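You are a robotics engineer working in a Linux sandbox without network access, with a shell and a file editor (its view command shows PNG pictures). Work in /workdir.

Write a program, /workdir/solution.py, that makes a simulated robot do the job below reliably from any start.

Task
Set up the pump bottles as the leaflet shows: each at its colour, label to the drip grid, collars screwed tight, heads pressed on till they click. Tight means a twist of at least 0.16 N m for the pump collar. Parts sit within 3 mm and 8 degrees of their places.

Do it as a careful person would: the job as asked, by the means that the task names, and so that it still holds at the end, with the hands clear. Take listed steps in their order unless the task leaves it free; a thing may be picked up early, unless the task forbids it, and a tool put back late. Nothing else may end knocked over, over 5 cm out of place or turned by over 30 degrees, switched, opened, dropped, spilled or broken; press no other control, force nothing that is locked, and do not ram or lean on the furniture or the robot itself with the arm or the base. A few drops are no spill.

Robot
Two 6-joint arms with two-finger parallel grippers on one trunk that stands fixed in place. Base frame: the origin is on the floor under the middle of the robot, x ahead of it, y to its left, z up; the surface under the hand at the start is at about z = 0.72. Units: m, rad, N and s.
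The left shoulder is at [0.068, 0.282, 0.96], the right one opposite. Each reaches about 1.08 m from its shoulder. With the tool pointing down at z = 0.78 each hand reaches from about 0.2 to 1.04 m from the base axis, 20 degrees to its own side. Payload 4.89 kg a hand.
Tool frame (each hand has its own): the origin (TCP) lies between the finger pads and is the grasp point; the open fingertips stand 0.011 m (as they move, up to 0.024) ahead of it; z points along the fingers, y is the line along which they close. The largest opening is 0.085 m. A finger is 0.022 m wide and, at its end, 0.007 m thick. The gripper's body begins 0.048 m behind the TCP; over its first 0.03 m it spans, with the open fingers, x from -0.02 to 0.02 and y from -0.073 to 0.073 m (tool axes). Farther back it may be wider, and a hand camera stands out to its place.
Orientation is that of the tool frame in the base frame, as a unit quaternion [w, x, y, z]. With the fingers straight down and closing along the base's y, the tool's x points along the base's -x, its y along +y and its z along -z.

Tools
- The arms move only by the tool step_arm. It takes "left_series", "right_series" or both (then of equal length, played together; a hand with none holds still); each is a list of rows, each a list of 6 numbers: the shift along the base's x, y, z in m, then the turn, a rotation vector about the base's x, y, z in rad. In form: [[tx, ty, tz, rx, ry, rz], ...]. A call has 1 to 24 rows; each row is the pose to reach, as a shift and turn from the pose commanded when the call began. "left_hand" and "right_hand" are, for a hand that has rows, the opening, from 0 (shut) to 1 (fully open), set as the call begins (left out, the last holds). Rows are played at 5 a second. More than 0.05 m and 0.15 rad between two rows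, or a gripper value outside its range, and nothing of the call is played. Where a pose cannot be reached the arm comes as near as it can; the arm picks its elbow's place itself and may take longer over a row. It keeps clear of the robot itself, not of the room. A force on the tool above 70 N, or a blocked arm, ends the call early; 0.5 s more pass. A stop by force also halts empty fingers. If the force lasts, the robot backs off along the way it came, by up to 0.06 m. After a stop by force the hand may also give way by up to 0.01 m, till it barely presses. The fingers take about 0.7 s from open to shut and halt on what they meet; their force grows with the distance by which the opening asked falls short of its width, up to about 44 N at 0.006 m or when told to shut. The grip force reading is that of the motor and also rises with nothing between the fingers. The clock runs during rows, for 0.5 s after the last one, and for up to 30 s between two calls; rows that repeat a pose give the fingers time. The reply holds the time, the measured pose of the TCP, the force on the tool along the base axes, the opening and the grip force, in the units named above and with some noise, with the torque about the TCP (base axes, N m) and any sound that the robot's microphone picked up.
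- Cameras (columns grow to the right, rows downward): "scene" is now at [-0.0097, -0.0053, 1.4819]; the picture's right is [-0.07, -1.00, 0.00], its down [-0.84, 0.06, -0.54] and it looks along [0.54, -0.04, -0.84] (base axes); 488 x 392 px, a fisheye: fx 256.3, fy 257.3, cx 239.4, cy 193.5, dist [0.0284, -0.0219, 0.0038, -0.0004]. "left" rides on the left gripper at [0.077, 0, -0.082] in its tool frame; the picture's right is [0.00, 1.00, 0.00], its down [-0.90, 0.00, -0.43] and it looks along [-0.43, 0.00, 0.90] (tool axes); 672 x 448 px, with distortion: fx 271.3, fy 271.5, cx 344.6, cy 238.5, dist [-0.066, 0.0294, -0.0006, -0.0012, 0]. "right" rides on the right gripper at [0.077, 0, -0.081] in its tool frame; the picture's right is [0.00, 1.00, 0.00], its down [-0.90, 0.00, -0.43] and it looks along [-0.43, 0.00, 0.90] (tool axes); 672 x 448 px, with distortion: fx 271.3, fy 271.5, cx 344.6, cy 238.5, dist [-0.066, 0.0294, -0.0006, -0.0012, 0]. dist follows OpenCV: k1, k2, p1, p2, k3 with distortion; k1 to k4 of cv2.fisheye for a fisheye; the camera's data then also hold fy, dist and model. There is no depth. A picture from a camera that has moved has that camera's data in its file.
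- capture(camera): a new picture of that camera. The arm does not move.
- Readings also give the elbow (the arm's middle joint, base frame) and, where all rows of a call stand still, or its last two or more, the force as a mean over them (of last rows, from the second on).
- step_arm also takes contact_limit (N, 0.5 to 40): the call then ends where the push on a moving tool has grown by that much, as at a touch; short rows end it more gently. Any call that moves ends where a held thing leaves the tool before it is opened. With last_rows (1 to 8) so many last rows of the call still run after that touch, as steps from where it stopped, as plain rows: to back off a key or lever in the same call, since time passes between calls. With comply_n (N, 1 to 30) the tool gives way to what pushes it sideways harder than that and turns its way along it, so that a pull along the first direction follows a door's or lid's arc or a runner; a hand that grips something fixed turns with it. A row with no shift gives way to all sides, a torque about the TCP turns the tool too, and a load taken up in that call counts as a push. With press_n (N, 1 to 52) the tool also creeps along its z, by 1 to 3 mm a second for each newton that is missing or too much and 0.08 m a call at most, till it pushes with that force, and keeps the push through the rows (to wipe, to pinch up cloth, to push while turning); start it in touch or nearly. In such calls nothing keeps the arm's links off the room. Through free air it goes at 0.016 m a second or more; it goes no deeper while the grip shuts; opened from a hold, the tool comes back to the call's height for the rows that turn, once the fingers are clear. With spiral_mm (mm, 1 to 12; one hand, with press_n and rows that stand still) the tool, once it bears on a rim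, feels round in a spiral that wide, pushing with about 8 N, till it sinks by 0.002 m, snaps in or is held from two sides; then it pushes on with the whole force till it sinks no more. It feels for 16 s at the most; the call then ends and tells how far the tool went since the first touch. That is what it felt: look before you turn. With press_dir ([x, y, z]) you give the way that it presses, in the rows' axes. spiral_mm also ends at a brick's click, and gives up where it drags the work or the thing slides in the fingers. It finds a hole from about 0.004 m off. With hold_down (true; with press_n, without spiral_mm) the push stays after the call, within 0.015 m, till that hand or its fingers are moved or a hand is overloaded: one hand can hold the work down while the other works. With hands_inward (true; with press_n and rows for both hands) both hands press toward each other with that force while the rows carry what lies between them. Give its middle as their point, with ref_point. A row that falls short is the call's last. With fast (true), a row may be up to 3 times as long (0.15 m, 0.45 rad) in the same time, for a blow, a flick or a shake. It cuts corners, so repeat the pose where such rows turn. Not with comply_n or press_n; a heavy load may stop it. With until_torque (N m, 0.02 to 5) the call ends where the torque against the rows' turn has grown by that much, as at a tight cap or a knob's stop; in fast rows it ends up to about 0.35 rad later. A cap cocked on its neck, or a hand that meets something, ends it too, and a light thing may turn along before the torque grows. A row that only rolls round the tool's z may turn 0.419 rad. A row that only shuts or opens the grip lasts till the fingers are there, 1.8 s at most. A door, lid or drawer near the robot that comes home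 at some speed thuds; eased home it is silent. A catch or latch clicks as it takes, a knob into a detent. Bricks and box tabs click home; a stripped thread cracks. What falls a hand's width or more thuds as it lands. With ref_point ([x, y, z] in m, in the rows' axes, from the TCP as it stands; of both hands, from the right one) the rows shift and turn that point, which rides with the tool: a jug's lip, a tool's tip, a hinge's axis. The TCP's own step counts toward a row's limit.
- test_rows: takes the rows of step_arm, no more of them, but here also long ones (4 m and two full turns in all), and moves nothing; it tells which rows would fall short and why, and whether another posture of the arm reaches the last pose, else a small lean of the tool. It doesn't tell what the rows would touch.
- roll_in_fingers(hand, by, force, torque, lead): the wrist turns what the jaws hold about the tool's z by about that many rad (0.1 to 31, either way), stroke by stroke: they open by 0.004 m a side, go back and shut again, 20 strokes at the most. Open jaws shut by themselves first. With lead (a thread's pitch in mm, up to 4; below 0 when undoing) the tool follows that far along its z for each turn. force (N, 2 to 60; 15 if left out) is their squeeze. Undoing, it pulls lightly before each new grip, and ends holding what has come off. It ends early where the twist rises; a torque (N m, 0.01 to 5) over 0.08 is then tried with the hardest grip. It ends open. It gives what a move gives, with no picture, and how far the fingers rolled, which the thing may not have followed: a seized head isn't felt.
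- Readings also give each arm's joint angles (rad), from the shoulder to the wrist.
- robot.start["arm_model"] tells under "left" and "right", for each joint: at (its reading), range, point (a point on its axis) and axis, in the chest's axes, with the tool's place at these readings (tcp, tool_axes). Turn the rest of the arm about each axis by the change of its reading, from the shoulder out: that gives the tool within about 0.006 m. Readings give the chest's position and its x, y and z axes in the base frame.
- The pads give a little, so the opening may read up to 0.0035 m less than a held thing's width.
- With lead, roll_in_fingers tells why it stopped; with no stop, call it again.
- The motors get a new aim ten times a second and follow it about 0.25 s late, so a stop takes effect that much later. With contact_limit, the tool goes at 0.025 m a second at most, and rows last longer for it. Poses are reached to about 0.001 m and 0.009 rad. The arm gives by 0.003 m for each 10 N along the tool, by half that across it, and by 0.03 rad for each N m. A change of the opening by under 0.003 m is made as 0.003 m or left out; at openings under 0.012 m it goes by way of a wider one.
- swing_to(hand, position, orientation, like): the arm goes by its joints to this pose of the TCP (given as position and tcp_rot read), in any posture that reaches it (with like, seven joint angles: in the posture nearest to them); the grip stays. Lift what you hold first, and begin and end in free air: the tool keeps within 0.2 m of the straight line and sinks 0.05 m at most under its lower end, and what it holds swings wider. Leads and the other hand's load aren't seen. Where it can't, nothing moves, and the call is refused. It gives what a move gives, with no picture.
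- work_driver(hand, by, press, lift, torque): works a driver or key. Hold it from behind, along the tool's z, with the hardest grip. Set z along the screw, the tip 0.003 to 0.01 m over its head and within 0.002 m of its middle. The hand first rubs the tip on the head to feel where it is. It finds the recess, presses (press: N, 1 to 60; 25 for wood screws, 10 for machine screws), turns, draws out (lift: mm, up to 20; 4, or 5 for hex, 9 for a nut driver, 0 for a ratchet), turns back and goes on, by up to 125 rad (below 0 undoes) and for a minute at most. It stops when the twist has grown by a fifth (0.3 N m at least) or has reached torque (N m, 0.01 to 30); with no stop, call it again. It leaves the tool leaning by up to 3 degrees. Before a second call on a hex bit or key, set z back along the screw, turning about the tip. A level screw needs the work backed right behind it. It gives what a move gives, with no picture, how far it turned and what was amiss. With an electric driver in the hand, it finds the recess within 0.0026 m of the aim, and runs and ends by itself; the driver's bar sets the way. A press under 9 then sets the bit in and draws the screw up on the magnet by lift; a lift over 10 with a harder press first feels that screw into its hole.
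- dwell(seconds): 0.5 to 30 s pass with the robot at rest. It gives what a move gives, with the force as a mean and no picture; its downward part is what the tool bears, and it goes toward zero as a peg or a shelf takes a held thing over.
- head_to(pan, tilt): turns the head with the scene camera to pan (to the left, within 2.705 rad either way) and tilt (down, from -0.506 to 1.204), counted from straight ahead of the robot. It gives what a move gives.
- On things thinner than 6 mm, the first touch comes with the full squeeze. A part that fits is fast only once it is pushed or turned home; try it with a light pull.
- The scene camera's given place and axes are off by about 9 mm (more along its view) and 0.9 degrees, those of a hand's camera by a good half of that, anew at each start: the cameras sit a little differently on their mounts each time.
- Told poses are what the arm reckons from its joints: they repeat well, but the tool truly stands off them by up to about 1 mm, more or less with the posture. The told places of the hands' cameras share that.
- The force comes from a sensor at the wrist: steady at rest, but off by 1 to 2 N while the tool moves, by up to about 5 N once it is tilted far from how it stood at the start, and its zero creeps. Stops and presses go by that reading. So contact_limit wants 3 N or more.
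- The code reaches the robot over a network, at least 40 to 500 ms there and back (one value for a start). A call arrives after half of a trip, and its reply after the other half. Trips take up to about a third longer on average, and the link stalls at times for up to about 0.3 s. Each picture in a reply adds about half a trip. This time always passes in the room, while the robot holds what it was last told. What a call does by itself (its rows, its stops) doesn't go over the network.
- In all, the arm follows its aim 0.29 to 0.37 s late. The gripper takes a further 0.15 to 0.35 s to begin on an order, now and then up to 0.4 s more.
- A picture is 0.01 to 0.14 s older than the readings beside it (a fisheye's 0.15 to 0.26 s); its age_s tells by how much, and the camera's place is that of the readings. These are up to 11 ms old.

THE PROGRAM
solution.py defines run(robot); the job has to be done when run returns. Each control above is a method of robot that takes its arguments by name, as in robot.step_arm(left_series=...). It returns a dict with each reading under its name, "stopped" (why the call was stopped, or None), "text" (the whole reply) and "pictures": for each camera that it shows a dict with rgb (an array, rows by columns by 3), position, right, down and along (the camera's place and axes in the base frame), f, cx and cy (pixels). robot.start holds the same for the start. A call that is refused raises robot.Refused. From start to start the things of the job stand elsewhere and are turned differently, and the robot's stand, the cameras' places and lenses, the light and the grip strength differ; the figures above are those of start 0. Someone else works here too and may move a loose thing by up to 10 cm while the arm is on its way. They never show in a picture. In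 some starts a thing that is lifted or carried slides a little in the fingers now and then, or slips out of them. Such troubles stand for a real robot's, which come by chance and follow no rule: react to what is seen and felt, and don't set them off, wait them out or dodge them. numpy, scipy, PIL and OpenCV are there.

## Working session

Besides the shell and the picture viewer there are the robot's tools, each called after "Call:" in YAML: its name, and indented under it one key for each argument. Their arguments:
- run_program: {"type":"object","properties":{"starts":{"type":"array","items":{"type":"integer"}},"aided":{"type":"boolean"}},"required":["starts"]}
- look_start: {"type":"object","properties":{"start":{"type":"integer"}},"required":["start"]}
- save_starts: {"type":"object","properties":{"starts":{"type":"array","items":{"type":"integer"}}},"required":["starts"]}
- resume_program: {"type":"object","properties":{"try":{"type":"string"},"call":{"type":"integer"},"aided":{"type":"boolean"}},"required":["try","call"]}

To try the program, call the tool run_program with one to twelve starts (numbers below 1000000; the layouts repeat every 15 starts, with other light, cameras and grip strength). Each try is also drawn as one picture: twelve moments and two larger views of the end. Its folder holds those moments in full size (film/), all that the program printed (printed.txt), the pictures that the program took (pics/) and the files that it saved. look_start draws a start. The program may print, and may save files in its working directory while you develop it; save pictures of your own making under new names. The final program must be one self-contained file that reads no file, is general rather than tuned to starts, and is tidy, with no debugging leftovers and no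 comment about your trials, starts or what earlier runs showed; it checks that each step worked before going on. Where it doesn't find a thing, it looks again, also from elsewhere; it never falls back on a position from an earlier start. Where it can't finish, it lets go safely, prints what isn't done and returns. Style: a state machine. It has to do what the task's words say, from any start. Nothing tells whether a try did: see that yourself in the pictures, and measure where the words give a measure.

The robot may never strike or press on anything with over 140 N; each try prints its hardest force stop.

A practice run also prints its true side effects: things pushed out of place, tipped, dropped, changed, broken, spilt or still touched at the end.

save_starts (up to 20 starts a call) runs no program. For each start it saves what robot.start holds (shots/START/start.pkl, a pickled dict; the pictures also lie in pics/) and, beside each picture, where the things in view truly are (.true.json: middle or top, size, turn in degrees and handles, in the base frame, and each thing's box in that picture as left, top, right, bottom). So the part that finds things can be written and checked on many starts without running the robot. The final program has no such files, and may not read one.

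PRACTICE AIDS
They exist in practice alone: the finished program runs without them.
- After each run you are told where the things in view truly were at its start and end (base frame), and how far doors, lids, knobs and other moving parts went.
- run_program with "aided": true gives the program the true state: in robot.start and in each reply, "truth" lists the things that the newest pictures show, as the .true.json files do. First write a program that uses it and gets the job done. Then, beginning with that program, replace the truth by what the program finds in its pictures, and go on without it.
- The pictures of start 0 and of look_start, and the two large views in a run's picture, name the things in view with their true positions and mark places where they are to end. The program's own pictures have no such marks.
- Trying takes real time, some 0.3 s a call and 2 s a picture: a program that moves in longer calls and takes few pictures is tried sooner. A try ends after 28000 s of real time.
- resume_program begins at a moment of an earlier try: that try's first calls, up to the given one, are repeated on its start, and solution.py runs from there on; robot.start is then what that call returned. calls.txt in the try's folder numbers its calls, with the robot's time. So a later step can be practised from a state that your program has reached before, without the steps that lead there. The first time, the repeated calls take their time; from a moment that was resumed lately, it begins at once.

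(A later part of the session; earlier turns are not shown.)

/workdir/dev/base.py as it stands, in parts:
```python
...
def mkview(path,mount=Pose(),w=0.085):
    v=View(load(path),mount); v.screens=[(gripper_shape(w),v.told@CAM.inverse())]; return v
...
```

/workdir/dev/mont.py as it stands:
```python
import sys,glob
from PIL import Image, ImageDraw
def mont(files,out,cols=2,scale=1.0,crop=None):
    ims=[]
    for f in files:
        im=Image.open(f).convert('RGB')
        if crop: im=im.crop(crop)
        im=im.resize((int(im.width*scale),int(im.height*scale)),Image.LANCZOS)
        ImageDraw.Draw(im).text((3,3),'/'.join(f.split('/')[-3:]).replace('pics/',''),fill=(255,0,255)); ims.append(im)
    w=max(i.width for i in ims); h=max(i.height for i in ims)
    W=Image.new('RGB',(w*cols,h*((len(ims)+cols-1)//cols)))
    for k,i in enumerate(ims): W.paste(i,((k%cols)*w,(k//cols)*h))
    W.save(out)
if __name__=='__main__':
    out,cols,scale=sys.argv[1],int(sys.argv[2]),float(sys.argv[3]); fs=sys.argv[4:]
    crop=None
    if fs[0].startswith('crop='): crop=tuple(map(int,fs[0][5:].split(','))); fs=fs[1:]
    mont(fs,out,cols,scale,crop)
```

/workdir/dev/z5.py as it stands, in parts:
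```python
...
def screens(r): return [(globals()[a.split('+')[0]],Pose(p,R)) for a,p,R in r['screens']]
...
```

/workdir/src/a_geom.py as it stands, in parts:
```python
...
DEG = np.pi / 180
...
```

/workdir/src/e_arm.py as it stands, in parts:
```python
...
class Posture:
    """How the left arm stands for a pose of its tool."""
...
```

```bash
cd /workdir && sed -n '100,232p' runs/070_start157/calls.txt | awk '{printf "%s:%s:%s  ", $1,$2,substr($4,1,1)} END{print ""}'; ls runs/070_start157/pics | tail -50 | tr '\n' ' '; ls runs/070_start157; cat dev/x1.py | head -30
```

```text
100:231.2:s  101:231.3:c  102:233.2:s  103:233.3:c  104:235.1:s  105:240.0:s  106:242.5:s  107:243.8:s  108:245.1:s  109:247.5:s  110:247.6:c  111:252.9:s  112:253.0:c  113:256.4:s  114:256.5:c  115:259.3:s  116:260.6:s  117:262.6:s  118:266.1:s  119:266.2:c  120:269.4:s  121:269.5:c  122:271.5:s  123:276.3:s  124:278.7:s  125:280.0:s  126:281.2:s  127:282.9:s  128:283.0:c  129:288.8:s  130:288.9:c  131:292.3:s  132:292.4:c  133:295.1:s  134:296.6:s  135:298.7:s  136:301.9:s  137:302.0:c  138:305.3:s  139:305.4:c  140:308.4:s  141:313.3:s  142:316.2:s  143:317.5:s  144:318.8:s  145:320.5:s  146:320.6:c  147:325.8:s  148:325.9:c  149:332.9:s  150:332.9:c  151:335.7:s  152:337.0:s  153:338.1:s  154:341.9:s  155:342.0:c  156:346.9:s  157:347.0:c  158:352.1:s  159:353.3:s  160:354.8:s  161:356.0:s  162:356.1:c  163:359.7:s  164:361.0:s  165:378.3:s  166:379.8:s  167:381.0:s  168:381.1:c  169:384.7:s  170:386.0:s  171:403.3:s  172:404.8:s  173:406.1:s  174:406.2:c  175:409.8:s  176:411.8:s  177:429.1:s  178:430.8:s  179:432.1:s  180:432.2:c  181:435.6:s  182:437.6:s  183:454.8:s  184:456.5:s  185:457.8:s  186:457.9:c  187:461.6:s  188:463.5:s  189:480.8:s  190:482.4:s  191:483.7:s  192:483.8:c  193:487.3:s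  194:489.3:s  195:506.6:s  196:508.2:s  197:509.5:s  198:509.6:c  199:513.3:s  200:514.5:s  201:531.8:s  202:533.3:s  203:534.5:s  204:534.6:c  205:538.1:s  206:539.4:s  207:557.6:s  208:559.3:s  209:560.6:s  210:560.7:c  211:564.2:s  212:566.2:s  213:583.4:s  214:585.1:s  215:586.4:s  216:586.5:c  217:590.0:s  218:592.0:s  219:609.3:s  220:610.9:s  221:612.2:s  222:612.3:c  223:615.7:s  224:617.0:s  225:634.3:s  226:635.8:s  227:641.2:s  228:642.7:s  229:647.8:s  230:649.0:s  231:651.1:s  232:653.8:s  
136_left.json 136_left.png 138_left.json 138_left.png 143_left.json 143_left.png 146_left.json 146_left.png 153_left.json 153_left.png 156_left.json 156_left.png 158_left.json 158_left.png 163_left.json 163_left.png 166_left.json 166_left.png 173_left.json 173_left.png 176_left.json 176_left.png 178_left.json 178_left.png 183_left.json 183_left.png 186_left.json 186_left.png 191_left.json 191_left.png 198_left.json 198_left.png 205_left.json 205_left.png 212_left.json 212_left.png 219_left.json 219_left.png 226_left.json 226_left.png 233_left.json 233_left.png 240_left.json 240_left.png 246_left.json 246_left.png 253_left.json 253_left.png 260_left.json 260_left.png calls.txt
film
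film.png
pics
printed.txt
solution.py
exec(open('/workdir/dev/base.py').read()); exec(open('/workdir/src/f_job.py').read())
def pics(run): return sorted(glob.glob(f'/workdir/runs/{run}/pics/*left.png'),key=lambda p:int(os.path.basename(p).split('_')[0]))[1:]
def boot(run,x,y,yaw):
    V=[mkview(p) for p in pics(run)[:10]]
    fit=calibrate_mount(V,Pose.upright(x,y,TABLE_Z,yaw*DEG)); return V,fit
class FakeArm:
    def __init__(s,files,mount): s.files,s.mount=list(files),mount; s.pose=Pose()
    def look(s):
        v=mkview(s.files.pop(0),s.mount); s.pose=v.screens[0][1]; s.last=v; return v
def mkjob(files,mount,stand,ndone):
    j=Job.__new__(Job); j.arm=FakeArm(files,mount); j.visits=Counter(); j.stand=stand; j.furniture=[]; j.holes=[]; j.loose=[]; j.steps=leaflet_steps(COLOURS)
    for t in j.steps[:ndone]: t.done=True
    j.step=j.steps[min(ndone,12)]; j.thing=None; j.plan=None; j.holding=False; j.shunned=[]
    j.travel=lambda *a,**k:None; j.over=lambda t:t
    return j
if __name__=='__main__':
    V,fit=boot('052_start106',0.684,0.075,-117); m=V[0].mount
    print(fmt(fit.pose),fit.support,m.p*1e3,turn_of(m.R)/DEG)
    ims=[]
    for n in (176,178,180):
        f=f'/workdir/runs/052_start106/pics/{n}_left.png'
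        j=mkjob([f]*3,m,fit.pose,6); seat,ft=j.examine(j.step); print(fmt(j.stand),fmt(seat),fmt(ft.pose),ft.count,ft.support)
        ims.append(draw(j.arm.last,[(INSERT,ft.pose,[(s,p.raised(-1.2*MM)) for s,p in j.obstacles()])],6,'auto'))
    cv2.imwrite('/workdir/dev/m3.png',tile(ims,3)[...,::-1])
```

View /workdir/runs/070_start157/film.png

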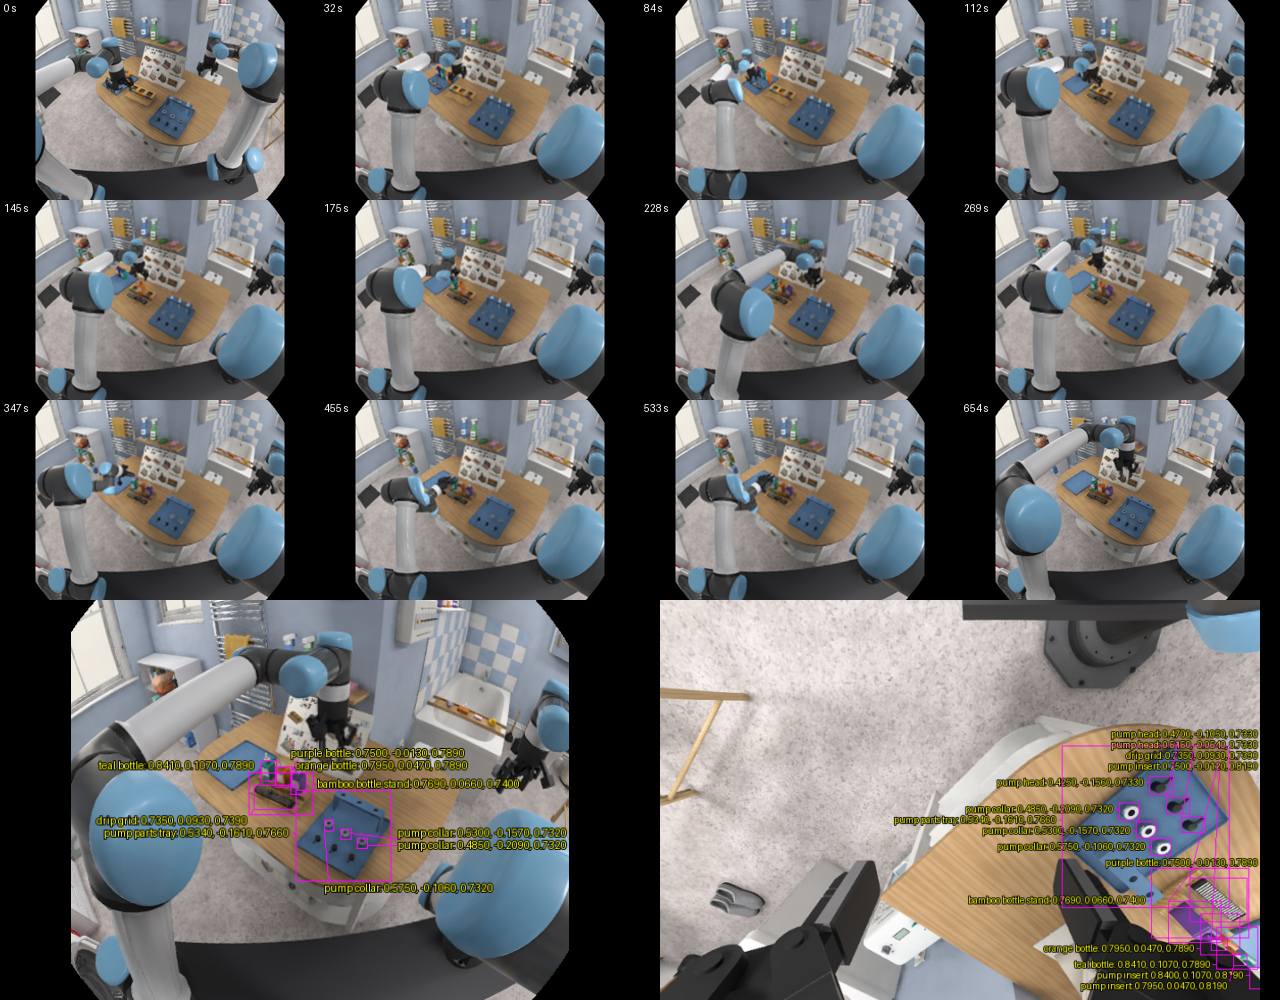

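View /workdir/runs/070_start152/film.png

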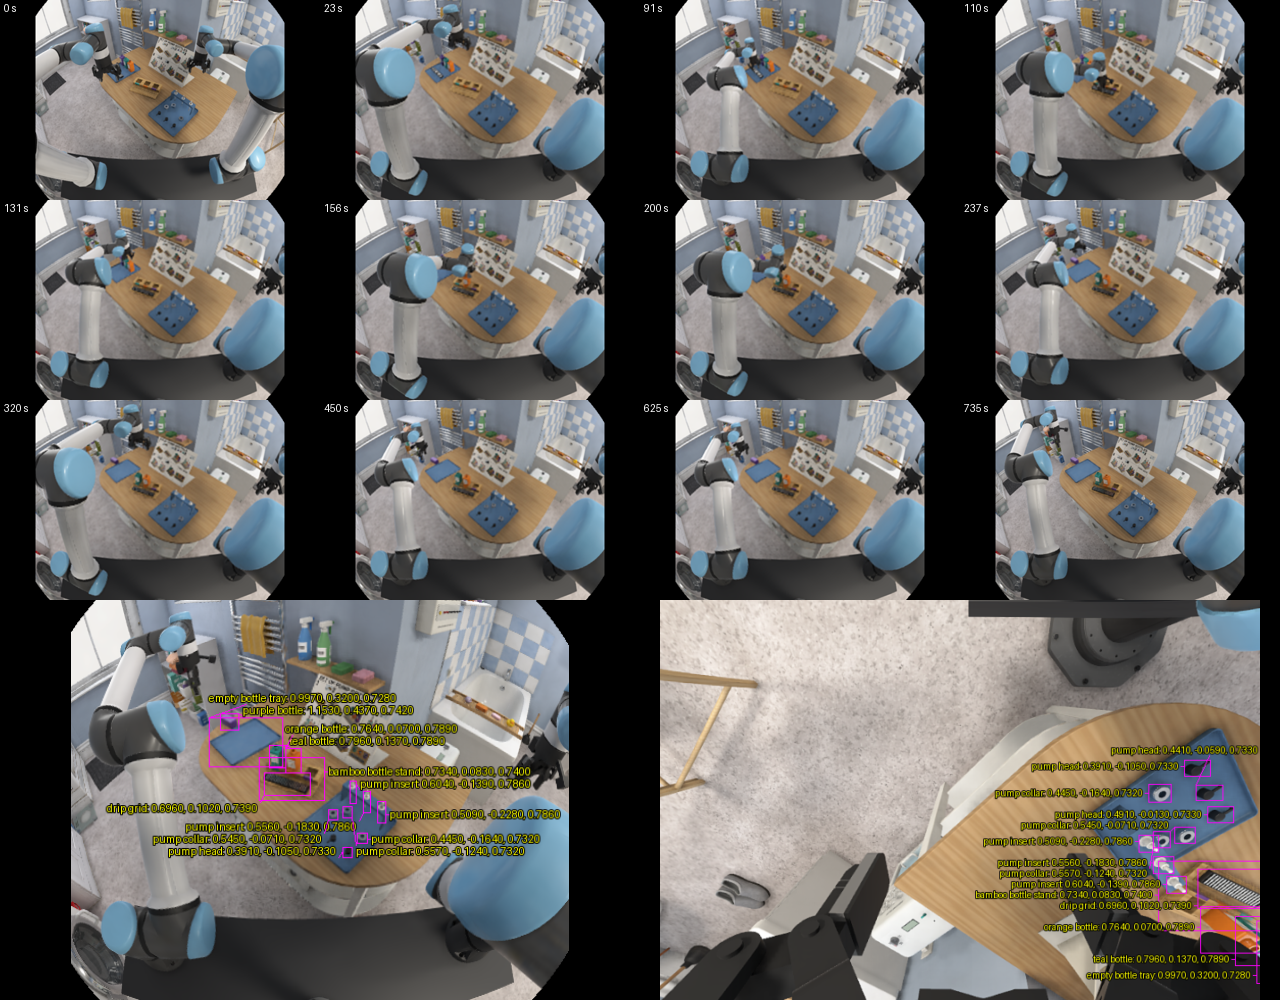

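```bash
cd /workdir && python3 dev/mont.py dev/m1.png 3 0.75 runs/070_start157/pics/{166,173,176,178,183,186}_left.png >/dev/null; python3 - <<'E'
exec(open('/workdir/dev/x1.py').read().split("if __name__")[0])
for n in (166,173,176,178,183,186,191,198,205,260):
    v=mkview(f'runs/070_start157/pics/{n}_left.png'); T=v.screens[0][1]; P=Posture(T)
    print(n,(T.p*1e3).round(1),'tilt %.1f'%(180-T.lean/DEG),'heading %.0f'%(np.arctan2(-T.R[0,1],T.R[1,1])/DEG),'stretch %.3f roll %.2f'%(P.stretch,P.roll))
E
```

```text
166 [750.5 -13.1 968.7] tilt 0.5 heading -37 stretch 0.746 roll -0.25
173 [750.  -12.6 925. ] tilt 0.1 heading -37 stretch 0.733 roll -0.25
176 [ 574.  -106.4  926.1] tilt 0.2 heading -30 stretch 0.656 roll 0.09
178 [ 574.  -106.2  779.9] tilt 0.2 heading -30 stretch 0.626 roll 0.09
183 [839.4 107.2 928.5] tilt 0.1 heading -37 stretch 0.759 roll -0.43
186 [828.8 115.5 909.2] tilt 48.2 heading -38 stretch 0.570 roll -0.39
191 [820.4 120.4 902.6] tilt 87.2 heading -37 stretch 0.585 roll -0.03
198 [820.6 120.  903.6] tilt 87.5 heading -37 stretch 0.585 roll -0.03
205 [820.5 121.  903.3] tilt 87.6 heading -37 stretch 0.586 roll -0.03
260 [821.1 121.  904.1] tilt 87.5 heading -37 stretch 0.586 roll -0.03
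```

View /workdir/dev/m1.png

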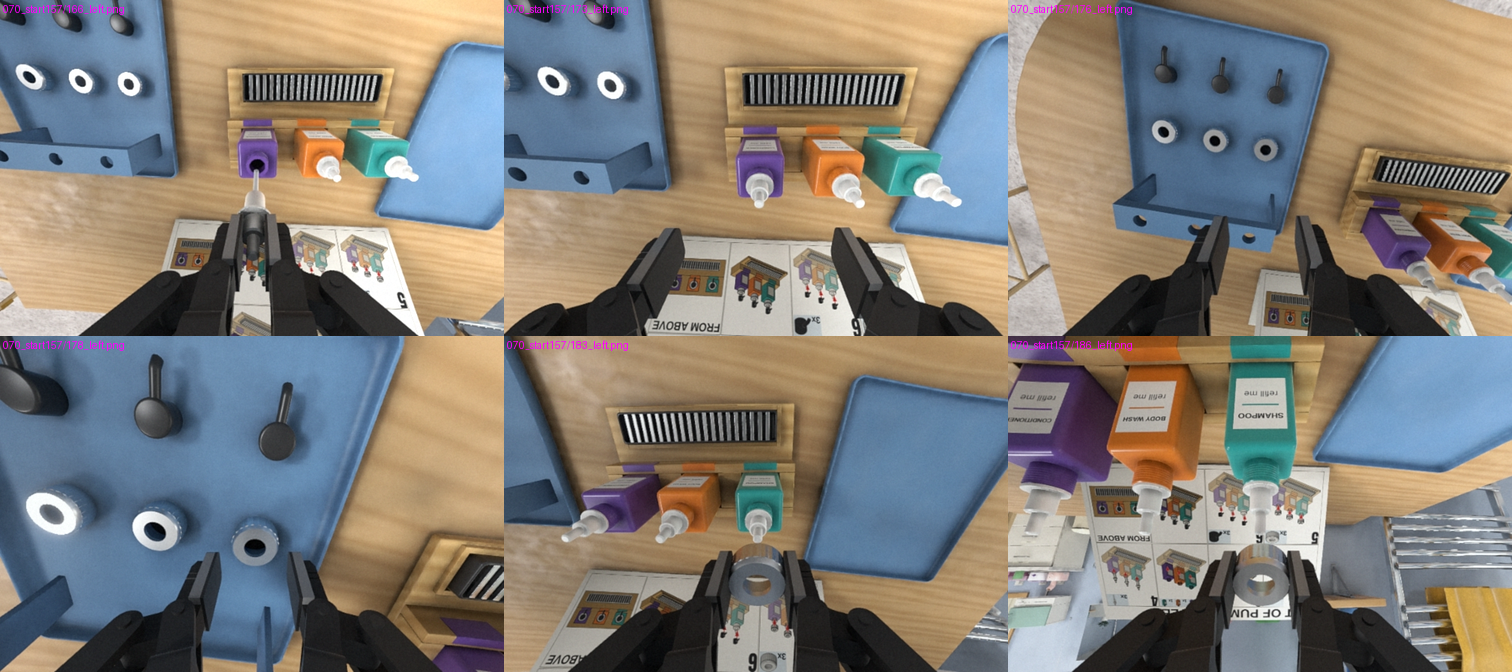

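```bash
cd /workdir; ls; wc -l src/*; grep -n "follow_load" -r src
```

```text
__pycache__
backup
build.sh
dev
pics
runs
shots
solution.py
src
start0
   276 src/a_geom.py
   157 src/b_shapes.py
   179 src/c_view.py
   341 src/d_search.py
   172 src/e_arm.py
  1006 src/f_job.py
  2131 total
src/f_job.py:528:    def follow_load(self, view):
src/f_job.py:764:        self.follow_load(arm.look())
src/f_job.py:786:        self.follow_load(view)
src/f_job.py:798:        self.follow_load(view)
```

```bash
cd /workdir; cat src/f_job.py
```

```text
# ----------------------------------------------------------------------------------------------
# How each kind of thing is taken, and where it goes
# ----------------------------------------------------------------------------------------------

@dataclass(eq=False)
class Kind:
    """Lengths are in mm and angles in degrees; of several choices the first are liked best."""
    name: str
    shape: Shape
    look: Look
    tumbled: Tumbled
    period: float           # the turn after which it looks the same
    width: float            # between the pads
    tips: tuple             # how far above its origin the fingertips stay: low, or high enough for a tray's rim
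    headings: tuple         # of the tool, in the thing's frame
    lift: float             # how far it is drawn straight up
    entry: float            # how far above its seat it begins to go on or in
    loose_at: float = 0     # how far above its seat it may stop while it isn't fastened
    tilts: tuple = (0, 5, -5, 10, -10, 15, 20, 25, 30, 35, 40)
    offsets: tuple = (0,)   # of the grip, along its x axis
    overlap: float = 0      # how far at least slanting fingertips reach past its axis, so as not to squeeze it out
    down_at: float = 3.5    # how far above its seat it may seem to be when it is in
    mark: Clue = None       # the clue that tells it from its empty seat, if its look's first one doesn't

    def grip(self, heading=90, tilt=0, tips=None):
        """The tool's pose in the thing's frame."""
        axes, slope = tool_axes(heading * DEG, tilt * DEG), np.sin(tilt * DEG)
        past = turn(EZ * heading * DEG) @ EX * np.sign(slope) * max(9 * abs(slope), self.overlap)
        point = EZ * ((tips or self.tips[0]) + 11 * abs(slope)) + past
        return Pose(point * MM - axes[:, 2] * fingertip(self.width * MM), axes)

    def spins(self, step):
        """The turns, in its own frame, after which it looks the same."""
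        return [Pose().spun(spin * DEG) for spin in np.arange(0, 360, max(self.period, step))]

    def rolled(self, pose):
        """The poses that look different to which it can roll between the pads."""
        return [pose @ Pose().spun(spin * DEG) for spin in (range(-40, 41, 10) if self.period == 360 else (0,))]

    def shows(self, view, fit):
        """Whether a fit at its seat is borne out by its edges alone, or by them and its colour."""
        return fit.support > (0.38 if (self.mark or self.look.clues[0]).at(view, fit.pose) > 0.5 else 0.7)

    def turned_like(self, pose, other):
        """Of the poses that look the same, the one that is turned most like the other."""
        change = (other.inverse() @ pose).yaw
        return pose @ Pose().spun(wrap(change, self.period * DEG) - change)


ROUND = 0.01
GRID_KIND = Kind("drip grid", GRID, GRID_LOOK, GRID_TUMBLED, period=180, width=36, tips=(7, 11.7), headings=(180,),
                 lift=30, entry=4.6, tilts=(0, 10, -10, 20, -20, 30, -30, 40, -40, -50), offsets=(0, 40, -40, 78, -78))
BOTTLE_KINDS = {
    colour: Kind(f"{colour} bottle", BOTTLE, bottle_look(colour), bottle_tumbled(colour), period=360, width=24,
                 tips=(99.5,), headings=(130, 115, 145, 100, 160, 85, 175, 70, 190, 45, 215), lift=30,
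                 entry=STAND_TOP - STAND_FLOOR, tilts=tuple(range(20, 66, 5)), overlap=7.5) for colour in COLOURS}
INSERT_KIND = Kind("insert", INSERT, INSERT_LOOK, INSERT_TUMBLED, period=ROUND, width=14, tips=(4.5,), headings=(90,),
                   lift=95, entry=84, down_at=6)
COLLAR_KIND = Kind("collar", COLLAR_TOP, COLLAR_LOOK, COLLAR_TUMBLED, period=ROUND, width=32, tips=(3, 11.9),
                   headings=(90,), lift=25, entry=STEM_TOP - COLLAR_SEAT, loose_at=THREAD_START - COLLAR_SEAT,
                   mark=Clue("grey", ring(13.5, 17), [], 1.5))
HEAD_KIND = Kind("head", HEAD, HEAD_LOOK, HEAD_TUMBLED, period=360, width=21, tips=(2, 12.5),
                 headings=(90, 75, 105, 60, 120), lift=25, entry=STEM_TOP - HEAD_SEAT, loose_at=5)
KINDS = (GRID_KIND, *BOTTLE_KINDS.values(), INSERT_KIND, COLLAR_KIND, HEAD_KIND)


@dataclass(eq=False)
class Thing:
    kind: Kind
    pose: Pose
    astray: bool = False    # it doesn't stand upright on a floor
    views: tuple = ()       # in which it was last seen from near
    in_the_way: bool = False

    @property
    def shape(self):
        return self.kind.tumbled.shape if self.astray else self.kind.shape

    @property
    def middle(self):
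        return self.pose.at(self.shape.middle)

    @property
    def skin(self):
        return self.pose.at(self.shape.skin)

    def distance(self, other):
        return np.linalg.norm(self.middle - other.middle)

    def fit(self, views, screens):
        if self.astray:
            tumbled = self.kind.tumbled
            return ranked([tumbled.fit_level(self.pose, views, screens), tumbled.fit(self.pose, views, screens)])[0]
        return fit_shape(self.kind.look.shape, self.pose, views, standing(self.pose, height=2 * MM), screens=screens)


@dataclass(eq=False)
class Step:
    """One thing to be put in its place. The place is in the stand's frame, the seat is that far above it (mm)."""
    name: str
    kind: Kind
    place: Pose
    height: float = 0.0
    fastened: bool = False
    done: bool = False

    @property
    def seat(self):
        return self.place.raised(self.height * MM)


def leaflet_steps(tab_colours):
    pockets = {colour: Pose(np.array([x, POCKET_Y, STAND_FLOOR]) * MM) for colour, x in zip(tab_colours, POCKET_X)}
    steps = [Step("drip grid in its frame", GRID_KIND, Pose(np.array([0, GRID_Y, STAND_FLOOR]) * MM))]
    steps += [Step(f"{colour} bottle at its tab", BOTTLE_KINDS[colour], place) for colour, place in pockets.items()]
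    for kind, height, how in ((INSERT_KIND, BOTTLE_HEIGHT, "in"), (COLLAR_KIND, COLLAR_SEAT, "tight on"),
                              (HEAD_KIND, HEAD_SEAT, "clicked onto")):
        steps += [Step(f"{kind.name} {how} the {colour} bottle", kind, place, height)
                  for colour, place in pockets.items()]
    return steps


LYING, UPTURNED = 50 * DEG, 130 * DEG     # the leans from which a thing counts as such
RIGHTING_TILTS = (45, 60, 30, -60, -45, -75)


def gape(width):
    """The opening with which the fingers come and go."""
    return width + 9 * MM


def hinged(point, spin):
    """The turn about an axis through a point."""
    return Pose(point, turn(spin)) @ Pose(-point)


def swivelled(tool, angle):
    """The tool's pose, turned about the vertical between its pads."""
    return hinged(tool.at(EZ * 15 * MM), EZ * angle) @ tool


@dataclass(eq=False)
class Plan:
    """A way to take a thing."""
    cost: float
    pose: Pose          # of the thing, turned as it will be seated
    grip: Pose          # the tool's pose in the thing's frame
    width: float        # between the pads
    rest: Pose = None   # how it is to stand on a floor, if it can't go straight to its seat
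    leeway: object = 0  # the level shift, if any, that brings it out from under the rack
    swivel: float = 0   # how far the thing swings round as the fingers shut on it
    slant: Pose = None  # from which it is to fall into its rest, in its own frame
    room: float = None  # around the hand as it takes the thing

    @property
    def take(self):
        return swivelled(self.pose @ self.grip, self.swivel)

    @property
    def gape(self):
        return gape(self.width + 35 * MM * abs(self.swivel))

    def put(self, layby):
        return layby @ (self.slant or Pose()) @ self.grip


class Planner:
    """Chooses how to take one kind of thing to a seat, among these obstacles and not at the shunned poses."""

    def __init__(self, kind, seat, obstacles, shunned):
        self.kind, self.seat, self.shunned = kind, seat, shunned
        self.trays = [pose for shape, pose in obstacles if shape is TRAY]
        self.points = np.vstack([pose.at(shape.skin) for shape, pose in obstacles])

    def clearance(self, opening, tool, leeway=0):
        """The least room, up to 20 mm, that the hand and the wrist have on the way to a pose and from it."""
        gripper, joints = gripper_shape(round(opening, 3), True), Posture(tool).joints
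        points = self.points[self.points[:, 2] > gripper.lowest(tool)]
        rooms = [min(cdist(points, joints).min(initial=1), joints[:, 2].min() - TRAY_Z) - JOINT_RADIUS,
                 tool.at(gripper.skin[gripper.skin[:, 2] < -15 * MM])[:, 2].min() - TRAY_Z]
        points, out = points[np.linalg.norm(points - tool.p, axis=1) < 0.2], tool.shifted(leeway)
        way = (tool, backed(tool, 0.015).shifted(leeway / 2), backed(out, 0.03), backed(out, 0.06),
               out.raised(0.04), out.raised(0.08))
        return min(rooms + [-gripper.depth(pose.local(points)).max(initial=-20 * MM) for pose in way])

    def covered(self, shape, pose):
        """Whether something stands in the way of lifting a thing straight up."""
        skin = pose.at(shape.skin)
        above = self.points[self.points[:, 2] > skin[:, 2].max() + 30 * MM]
        return cdist(above[:, :2], skin[:, :2]).min(initial=1) < 3 * MM

    def usual_ways(self, pose):
        """Grips with which a thing that is about upright goes straight to its seat."""
        kind = self.kind
        choices = map(enumerate, (kind.headings, kind.tilts, kind.tips))
        for (h, heading), (t, tilt), (k, tips) in itertools.product(*choices):
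            for offset, spin in itertools.product(kind.offsets, kind.spins(15)):
                grip = kind.grip(heading, tilt, tips).shifted(EX * offset * MM)
                yield Plan(0.4 * h + 0.5 * t + 6 * k + abs(offset) / 5, pose @ spin, grip, kind.width * MM)

    def righting_ways(self, pose):
        """Grips with which a thing that lies can be stood up, or one that stands on its head laid down."""
        tips = self.kind.tips[:1]
        if self.kind is GRID_KIND:
            yield from self.flipping_ways(pose)
        elif pose.lean > UPTURNED:
            yield from self.ways(pose, {30: -60, -60: 30}, tips)
        elif self.kind is not INSERT_KIND:
            yield from self.ways(pose, {tilt: tilt for tilt in RIGHTING_TILTS}, tips)
        else:
            for plan in self.ways(pose, {tilt: tilt for tilt in RIGHTING_TILTS}, tips):
                for spin in self.kind.spins(30):
                    yield Plan(plan.cost, pose @ spin, spin.inverse() @ plan.grip, plan.width)

    def flipping_ways(self, pose):
        """Grips on a grid that lies on its edge or its face. It is let go at a slant, to fall on its underside."""
        kind, (end, side, top), choices = self.kind, GRID.high, []
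        on_edge = Pose((0, -side, top / 2), turn(-EX * np.pi / 2))
        for heading, tilt, offset in itertools.product((0, 180), (0, 15, -15, 30, -30), kind.offsets):
            grip = on_edge @ kind.grip(heading, tilt, 21).shifted(EX * offset * MM)
            choices.append((abs(tilt) + abs(offset), grip, top, hinged(-EY * side, EX * 50 * DEG)))
        for tilt, tips, lean in itertools.product((-60, -50, -40), (2, 7), (60, 70)):
            grip = upturned(GRID) @ kind.grip(0, tilt, tips).shifted(EX * (end - 10 * MM))
            choices.append((tilt + 4 * tips + lean, grip, 2 * side, hinged(EX * end, EY * lean * DEG)))
        for (cost, grip, width, slant), spin in itertools.product(choices, kind.spins(180)):
            plan = Plan(cost / 10, pose @ spin, grip, width, Pose(), slant=slant)
            if plan.take.R[2, 2] < -0.3 and abs(plan.take.R[2, 1]) < 0.72:
                yield plan

    def shifting_ways(self, pose):
        """Grips with which a thing can only be moved, as it is, to where there is more room."""
        kind = self.kind
        if LYING < pose.lean < UPTURNED:
            tilts = {tilt + side: tilt for tilt in (0, 15, 30, -15, -30, 39, 46) for side in (-90, 90)}
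            for swivel in (0, 0.25, -0.25, 0.5, -0.5) if kind.shape is BOTTLE else (0,):
                yield from self.ways(pose, tilts, np.arange(kind.tips[0], kind.shape.low[2] / MM, -33), swivel=swivel)
        elif kind not in (INSERT_KIND, GRID_KIND):
            yield from self.ways(pose, {tilt: tilt for tilt in (0, 15, 30, 40, -30, -45, -55, -62)}, kind.tips)

    def ducking_ways(self, pose):
        """Slanting grips, also with the very tips, with which a thing can be drawn out from under the rack."""
        tilts = {tilt: tilt for tilt in (25, 32, 38, 43, -45, -55)}
        for plan in self.ways(pose, tilts, self.kind.tips, 5) if pose.lean < LYING else self.shifting_ways(pose):
            back = -unit(plan.take.R[:, 2] * (1, 1, 0))
            for short in (0, 6) if plan.take.R[2, 2] > -0.92 else ():
                grip = pose.inverse() @ plan.take.shifted(back * short * MM)
                yield replace(plan, cost=plan.cost + short, grip=grip, leeway=back * 60 * MM)

    def ways(self, pose, tilts, all_tips, step=15, swivel=0):
        """Grips on a thing in any pose. The tilts lead from the tool's tilt on the thing to that at putting it down."""
        kind, shape = self.kind, self.kind.tumbled.shape
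        frame, headings = upturned(shape) if pose.lean > UPTURNED else Pose(), range(0, 360, step)
        if LYING < pose.lean < UPTURNED:
            level = np.arctan2(pose.R[2, 1], pose.R[2, 0]) / DEG
            headings = [level + aside for aside in (0, 180, -25, 25, 155, 205)] + [0, 90, 180, 270]
        corners = lattice((-11, 11), (-20, 20), fingertip(kind.width * MM) / MM) * MM
        for heading, (t, tilt), tips in itertools.product(headings, enumerate(tilts), all_tips):
            take = pose @ frame @ kind.grip(heading, tilt, tips)
            take = take.raised(max(shape.lowest(pose) + 1.5 * MM - take.at(corners)[:, 2].min(), 0))
            if take.R[2, 2] < -0.3 and reachable(swivelled(take, swivel), 0):
                for grip, width in self.pinch(pose.inverse() @ take):
                    rest = Pose(R=tool_axes(0, tilts[tilt] * DEG)) @ grip.inverse()
                    rest = rest.shifted(-np.r_[rest.at(shape.middle)[:2], shape.lowest(rest)])
                    awkward = rest.at(shape.middle)[2] + np.linalg.norm(grip.p - shape.middle) / 3
                    cost = 0.3 * t + 10 * abs(take.R[2, 1]) + awkward / (5 * MM) + 30 * abs(swivel)
                    yield Plan(cost, pose, grip, width, rest, swivel=swivel)

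    def pinch(self, grip):
        """The grip centred on what lies between the pads, and the width of that; nothing if they can't hold it."""
        tip = fingertip(self.kind.width * MM) / MM
        points = lattice(np.arange(-11, 12, 2), np.arange(-40, 40, 0.5), tip - np.arange(0, 30, 1.5)) * MM
        met = points[self.kind.tumbled.shape.depth(grip.at(points)) > -0.25 * MM]
        if len(met):
            first, last = (met[np.abs(met[:, 1] - y) < 0.7 * MM].mean(0) for y in (met[:, 1].min(), met[:, 1].max()))
            width = np.ptp(met[:, 1])
            widest = self.kind.width + 1.5 if self.kind.loose_at else 50
            if self.kind.width - 1.5 < width / MM < widest and unit(last - first)[1] > 0.95:
< truncated lines 280-696 >
...12 * DEG
        return State.APPROACH if moved else State.GRASP

    def sweep(self):
        """The hand has no room to take the thing: push it into the open with the shut fingertips."""
        arm, thing = self.arm, self.thing
        way = self.planner().sweep(thing.shape, thing.pose)
        if way is None:
            return State.MAKE_ROOM
        start, end = way
        self.hover(start, 0)
        free = arm.move(backed(start, 0.03), stride=8 * MM, contact_limit=5)
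        if free and arm.move(start, stride=3 * MM, contact_limit=4):
            arm.move(end, stride=4 * MM, contact_limit=6)
            thing.pose = thing.pose.shifted(arm.pose.p - start.p)
            arm.move(arm.pose.shifted(unit(start.p - end.p) * 4 * MM), rest=0)
        arm.move(backed(arm.pose, 0.04), stride=0.01)
        return State.LOOK_AROUND

    def make_room(self):
        """The thing can't be pushed either: carry a neighbour that hems it in to a free place."""
        hemmed = self.thing
        for thing in sorted(self.loose, key=hemmed.distance):
            if thing is not hemmed and cdist(thing.skin, hemmed.skin).min() < 40 * MM:
                self.step, self.thing = self.waiting(thing.kind)[0], thing
                if self.planner().aside(thing.pose):
                    thing.in_the_way = True
                    return State.APPROACH
        print(f"No way to take the {hemmed.kind.name} where it is.")
        return State.SURVEY

    def grasp(self):
        """Look again from just above the thing; then come down, shut the fingers and lift it."""
        arm, thing, kind, plan = self.arm, self.thing, self.thing.kind, self.plan
        plan.pose = thing.pose
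        free = arm.move(backed(plan.take, 0.03).shifted(plan.leeway), stride=8 * MM, contact_limit=5)
        view = arm.look()
        near, both = (thing.fit(views, self.obstacles()) for views in ([view], [*thing.views, view]))
        thing.views = ()
        if free and near.support > 0.5 and both.support > 0.5 and both.pose.distance(thing.pose) < 6 * MM:
            thing.pose = kind.turned_like(both.pose, thing.pose)
            sag = min((z - thing.pose.p[2] for z in kind.look.floors), key=abs)
            plan.pose = thing.pose = thing.pose.raised(0.7 * sag if abs(sag) < 1.5 * MM and not thing.astray else 0)
            free = arm.move(plan.take, stride=4 * MM, contact_limit=5)
            if free:
                plan.grip = thing.pose.inverse() @ swivelled(arm.pose, -plan.swivel)
                self.taken_at = arm.pose.shifted(plan.leeway)
                arm.set_fingers(0)
                self.holding = self.still_holding()
                if self.holding:
                    arm.move(self.taken_at.raised(kind.lift * MM), stride=15 * MM, rest=0)
                    return State.CARRY if self.still_holding() else State.RECOVER
                arm.set_fingers(plan.gape)
        if not free:
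            self.shunned.append(plan.take)
        arm.move(backed(arm.pose, 0.04).shifted(plan.leeway))
        return State.APPROACH if self.visits[State.GRASP] == 1 else State.LOOK_AROUND

    def set_down(self):
        """Put the thing into a tray, turned up if it had fallen, from where it can be taken the usual way."""
        arm, thing, plan = self.arm, self.thing, self.plan
        layby = self.planner().layby(plan)
        if layby is None:
            return State.PUT_BACK
        self.travel(self.over(plan.put(layby)))
        if not self.still_holding():
            return State.RECOVER
        before = plan.grip
        self.follow_load(arm.look())
        if plan.grip.angle(before) > 8 * DEG:
            return State.SET_DOWN
        put = plan.put(layby)
        arm.move(put.raised(0.02))
        free_push = arm.push
        arm.move(put.raised(-5 * MM), stride=2 * MM, contact_limit=4)
        arm.ease(free_push)
        arm.set_fingers(plan.gape)
        self.holding = thing.in_the_way = False
        thing.pose, thing.astray = layby, layby.lean > 10 * DEG
        arm.move(backed(arm.pose, 0.04), stride=0.01)
        return State.CHOOSE

    def carry(self):
        """Bring the thing high over its seat and see whether the stand is still there."""
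        if self.plan.rest:
            return State.SET_DOWN
        self.travel(self.over(self.stand @ self.step.seat @ self.plan.grip))
        if not self.still_holding():
            return State.RECOVER
        view, before = self.arm.look(), self.stand
        self.follow_load(view)
        if not self.follow_stand(view):
            return State.SURVEY
        return State.SEAT if self.stand.distance(before) < 15 * MM else State.CARRY

    def seat(self):
        """Line the thing up just over its seat, lower it until it touches, and let go if it is in."""
        arm, kind = self.arm, self.step.kind
        above = (self.stand @ self.step.seat @ self.plan.grip).raised((kind.entry + 10) * MM)
        if not arm.move(above, stride=10 * MM, contact_limit=8):
            return State.CARRY
        view, before = arm.look(), self.stand
        self.follow_load(view)
        if not self.follow_stand(view) or self.stand.distance(before) > 6 * MM:
            return State.CARRY
        seat = self.seat_in(self.step, view, self.load())
        put = seat @ self.plan.grip
        arm.move(put.raised((kind.entry + 3) * MM), stride=4 * MM)
        free_push = arm.push

        def stands_proud(height=max(kind.loose_at, 1.5)):
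            return (arm.pose.p[2] - put.p[2]) / MM > height + 2

        if kind.entry > 20:
            arm.move(put.raised((kind.loose_at + 6) * MM), stride=4 * MM, rest=0, contact_limit=4)
        if not arm.reply["stopped"]:
            arm.move(put.raised(-3 * MM), stride=1 * MM, contact_limit=4)
        if stands_proud() and self.visits[State.SEAT] > 1 and self.still_holding():
            arm.rest(press_n=8, press_dir=DOWN, spiral_mm=2)
        if kind is HEAD_KIND and not stands_proud(kind.entry):
            self.step.fastened = self.work_on(seat, put)
        if not self.still_holding():
            return State.RECOVER
        if stands_proud():
            arm.move(arm.pose.raised(put.p[2] + (kind.entry + 10) * MM - arm.pose.p[2]), stride=10 * MM)
            return State.SEAT
        arm.ease(free_push)
        arm.set_fingers(self.plan.gape)
        self.holding = self.thing.astray = False
        return State.VERIFY

    def verify(self):
        """Look at what was done. A collar or a head is never taken off again: the bottle would come with it."""
        step, kind = self.step, self.step.kind
        self.arm.move(backed(self.arm.pose, 0.04), stride=0.02, rest=0)
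        seat, fit = self.examine(step)
        if fit is None:
            self.thing.pose, step.fastened = seat, False
            return State.LOOK_AROUND
        pose = self.thing.pose = kind.turned_like(fit.pose, seat)
        down = pose.p[2] + pose.lean * kind.shape.high[0] < seat.p[2] + kind.down_at * MM
        if kind is HEAD_KIND and abs(wrap(pose.yaw - seat.yaw)) > 4.5 * DEG:
            self.thing.pose = Pose.upright(*seat.p[:2], pose.p[2], pose.yaw)
            return State.ALIGN
        if kind.loose_at:
            self.thing.pose = seat.raised(pose.p[2] - seat.p[2])
            if not (step.fastened and down):
                step.fastened = False
                return State.TIGHTEN if kind is COLLAR_KIND else State.PRESS
            if not self.collar().fastened:
                return State.RETIGHTEN
        elif not down or pose.level_distance(seat) > 2.2 * MM or pose.angle(seat) > 6 * DEG:
            return State.APPROACH
        step.done = True
        self.loose.remove(self.thing)
        self.visits.clear()
        self.shunned.clear()
        return State.CHOOSE

    # ---- fastening

    def tighten(self):
        """Run the collar down in strokes with a light grip, slowly near its seat, then twist it tight."""
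        arm, collar = self.arm, self.thing.pose
        if not self.straddle(collar):
            return State.VERIFY
        height = arm.pose.p[2]
        quick = (collar.p[2] - (self.stand @ self.step.seat).p[2] - 1.6 * MM) / THREAD_LEAD
        turned = 0.0
        while turned < 36 and not self.step.fastened:
            arm.roll(STROKE_END - arm.wrist, height - arm.pose.p[2])
            arm.move(Pose((*collar.p[:2], height), arm.pose.R))
            free_push, free_twist = arm.push, arm.twist
            arm.set_fingers(COLLAR_TOUCHED)
            seated = False
            while not seated and arm.wrist > 0.2 - STROKE_END:
                start = arm.wrist
                angle = min(start + STROKE_END, quick - turned if turned < quick - 0.1 else 0.9)
                sink = angle * THREAD_LEAD + (1 * MM if arm.push - free_push < 2 else 0)
                ran = arm.roll(-angle, -sink, 0.4 if turned < quick - 0.1 else 0.04, until_torque=0.08)
                turned += start - arm.wrist
                seated = not ran or arm.twist - free_twist > 0.12
            if seated:
                self.step.fastened = self.twist_tight(free_push, free_twist)
                turned += 1
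            height = arm.pose.p[2]
            arm.ease(free_push)
            arm.set_fingers(COLLAR_FREE)
        return State.VERIFY

    def straddle(self, collar):
        """Lower the open fingers around a collar on its bottle; tells whether they got there."""
        take = collar.raised(1 * MM) @ COLLAR_KIND.grip()
        self.arm.move(take.raised(0.05), opening=COLLAR_FREE, rest=0)
        return self.arm.move(take, stride=5 * MM, contact_limit=5)

    def twist_tight(self, free_push, free_twist):
        """With the hardest grip, bearing down to steady the stand, turn in small steps; tells whether it is tight."""
        arm = self.arm
        arm.set_fingers(0)
        arm.move(arm.pose.raised(-GIVE * np.clip(7 - arm.push + free_push, 0, 7)))
        for _ in range(25):
            twist = arm.twist - free_twist
            if twist > TIGHT or arm.wrist < -2.95:
                break
            arm.roll(-0.012 if twist > 0.1 else -0.02)
        return arm.twist - free_twist > TIGHT

    def work_on(self, seat, put):
        """Press the held head onto its stem, easing it on with slight twists; tells whether it clicked."""
        arm, twists = self.arm, np.outer((1, 1, 0, -1, -1, 0) * 2, (0, 0, 0, 0, 0, 0.08))
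        self.collar().fastened = False
        arm.rest(4, press_n=10, press_dir=DOWN)
        for force in (15, 18, 18, 20, 20, 22):
            if not arm.heard_click and arm.pose.p[2] > put.p[2] - 1 * MM:
                arm.step(twists, press_n=force, press_dir=DOWN, ref_point=(seat.p - arm.pose.p).tolist())
        return arm.heard_click

    def align(self):
        """Turn the head on its stem until its spout faces the grid."""
        arm, head = self.arm, self.thing.pose
        self.collar().fastened = False
        take = head.raised(2 * MM) @ HEAD_KIND.grip()
        arm.move(take.raised(0.025), opening=gape(HEAD_KIND.width * MM))
        if arm.move(take, stride=4 * MM, contact_limit=5):
            arm.set_fingers(0)
            arm.roll(wrap(self.stand.yaw - head.yaw), pace=0.06, until_torque=0.15)
            arm.set_fingers(gape(HEAD_KIND.width * MM))
        return State.VERIFY

    def press(self):
        """Push the head with the shut fingertips, harder and harder, until it clicks or proves to be home already."""
        arm, reach = self.arm, HEAD.high[2] + fingertip(0)
        self.collar().fastened = False
        touch = Pose(self.thing.pose.at(EZ * reach), tool_axes(self.stand.yaw + np.pi / 2))
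        home = (self.stand @ self.step.seat).p[2] + reach
        arm.move(touch.raised(0.025), rest=0)
        arm.move(touch.raised(6 * MM), opening=0, rest=5)
        free_push = arm.push
        arm.move(touch.raised(-4 * MM), stride=2 * MM, contact_limit=4)
        for force in (20, 30, 40, 52):
            if not self.step.fastened:
                arm.rest(6, press_n=force)
                self.step.fastened = arm.heard_click or (force >= 40 and arm.pose.p[2] < home + 1.5 * MM)
        arm.ease(free_push)
        return State.VERIFY

    def retighten(self):
        """Work on a head can jolt its collar loose: twist the collar tight once more."""
        arm, collar = self.arm, self.collar()
        height = (self.stand @ collar.seat).p[2]
        if self.straddle(Pose.upright(*self.thing.pose.p[:2], height, self.stand.yaw + 10 * DEG)):
            free_push = arm.push
            collar.fastened = self.twist_tight(free_push, arm.twist)
            arm.ease(free_push)
            arm.set_fingers(COLLAR_FREE)
        return State.VERIFY

    # ---- troubles and the end

    def recover(self):
        """After a stopped move: go on with what is still held, else see where it has got to."""
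        arm = self.arm
        arm.rest()
        dropped = self.holding and not self.still_holding()
        if dropped and arm.opening > 3 * MM:
            return State.PUT_BACK
        if dropped:
            self.holding = False
            self.thing.pose = arm.pose @ self.plan.grip.inverse()
            if self.thing.pose.level_distance(self.stand @ self.step.seat) < 15 * MM:
                return State.VERIFY
        elif not self.holding and self.plan:
            arm.set_fingers(max(arm.opening, self.plan.gape))
        arm.move(within_reach(arm.pose.raised(0.04).shifted(self.plan.leeway if self.plan else 0)), stride=0.02)
        return State.CARRY if self.holding else State.LOOK_AROUND if dropped else State.SURVEY

    def put_back(self):
        """The thing has shifted in the fingers or has nowhere to go: lower it where it was taken, and let go."""
        arm = self.arm
        self.shunned.append(self.taken_at)
        self.travel(within_reach(self.taken_at.raised((self.thing.kind.lift + 30) * MM)))
        arm.move(self.taken_at.raised(-4 * MM), stride=3 * MM, contact_limit=4)
        arm.set_fingers(gape(max(arm.opening, self.plan.width)))
        self.holding = False
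        arm.move(backed(arm.pose, 0.04), stride=0.01)
        return State.LOOK_AROUND

    def inspect(self):
        """See that the grid and the heads are still there, and take the hand away."""
        self.thing = None
        for step in self.steps:
            if step.kind in (GRID_KIND, HEAD_KIND) and self.examine(step)[1] is None:
                step.done = step.fastened = False
                return State.SURVEY
        self.arm.move(within_reach(self.arm.pose.raised(CLEAR_Z - self.arm.pose.p[2])))
        return State.DONE

    def give_up(self):
        """Put back what is held and take the hand away."""
        arm = self.arm
        if self.holding:
            self.put_back()
        elif self.plan:
            arm.set_fingers(max(arm.opening, self.plan.gape))
        arm.move(within_reach(arm.pose.raised(max(CLEAR_Z - arm.pose.p[2], 0.04))))
        return State.DONE


def run(robot):
    Job(robot).run()
```

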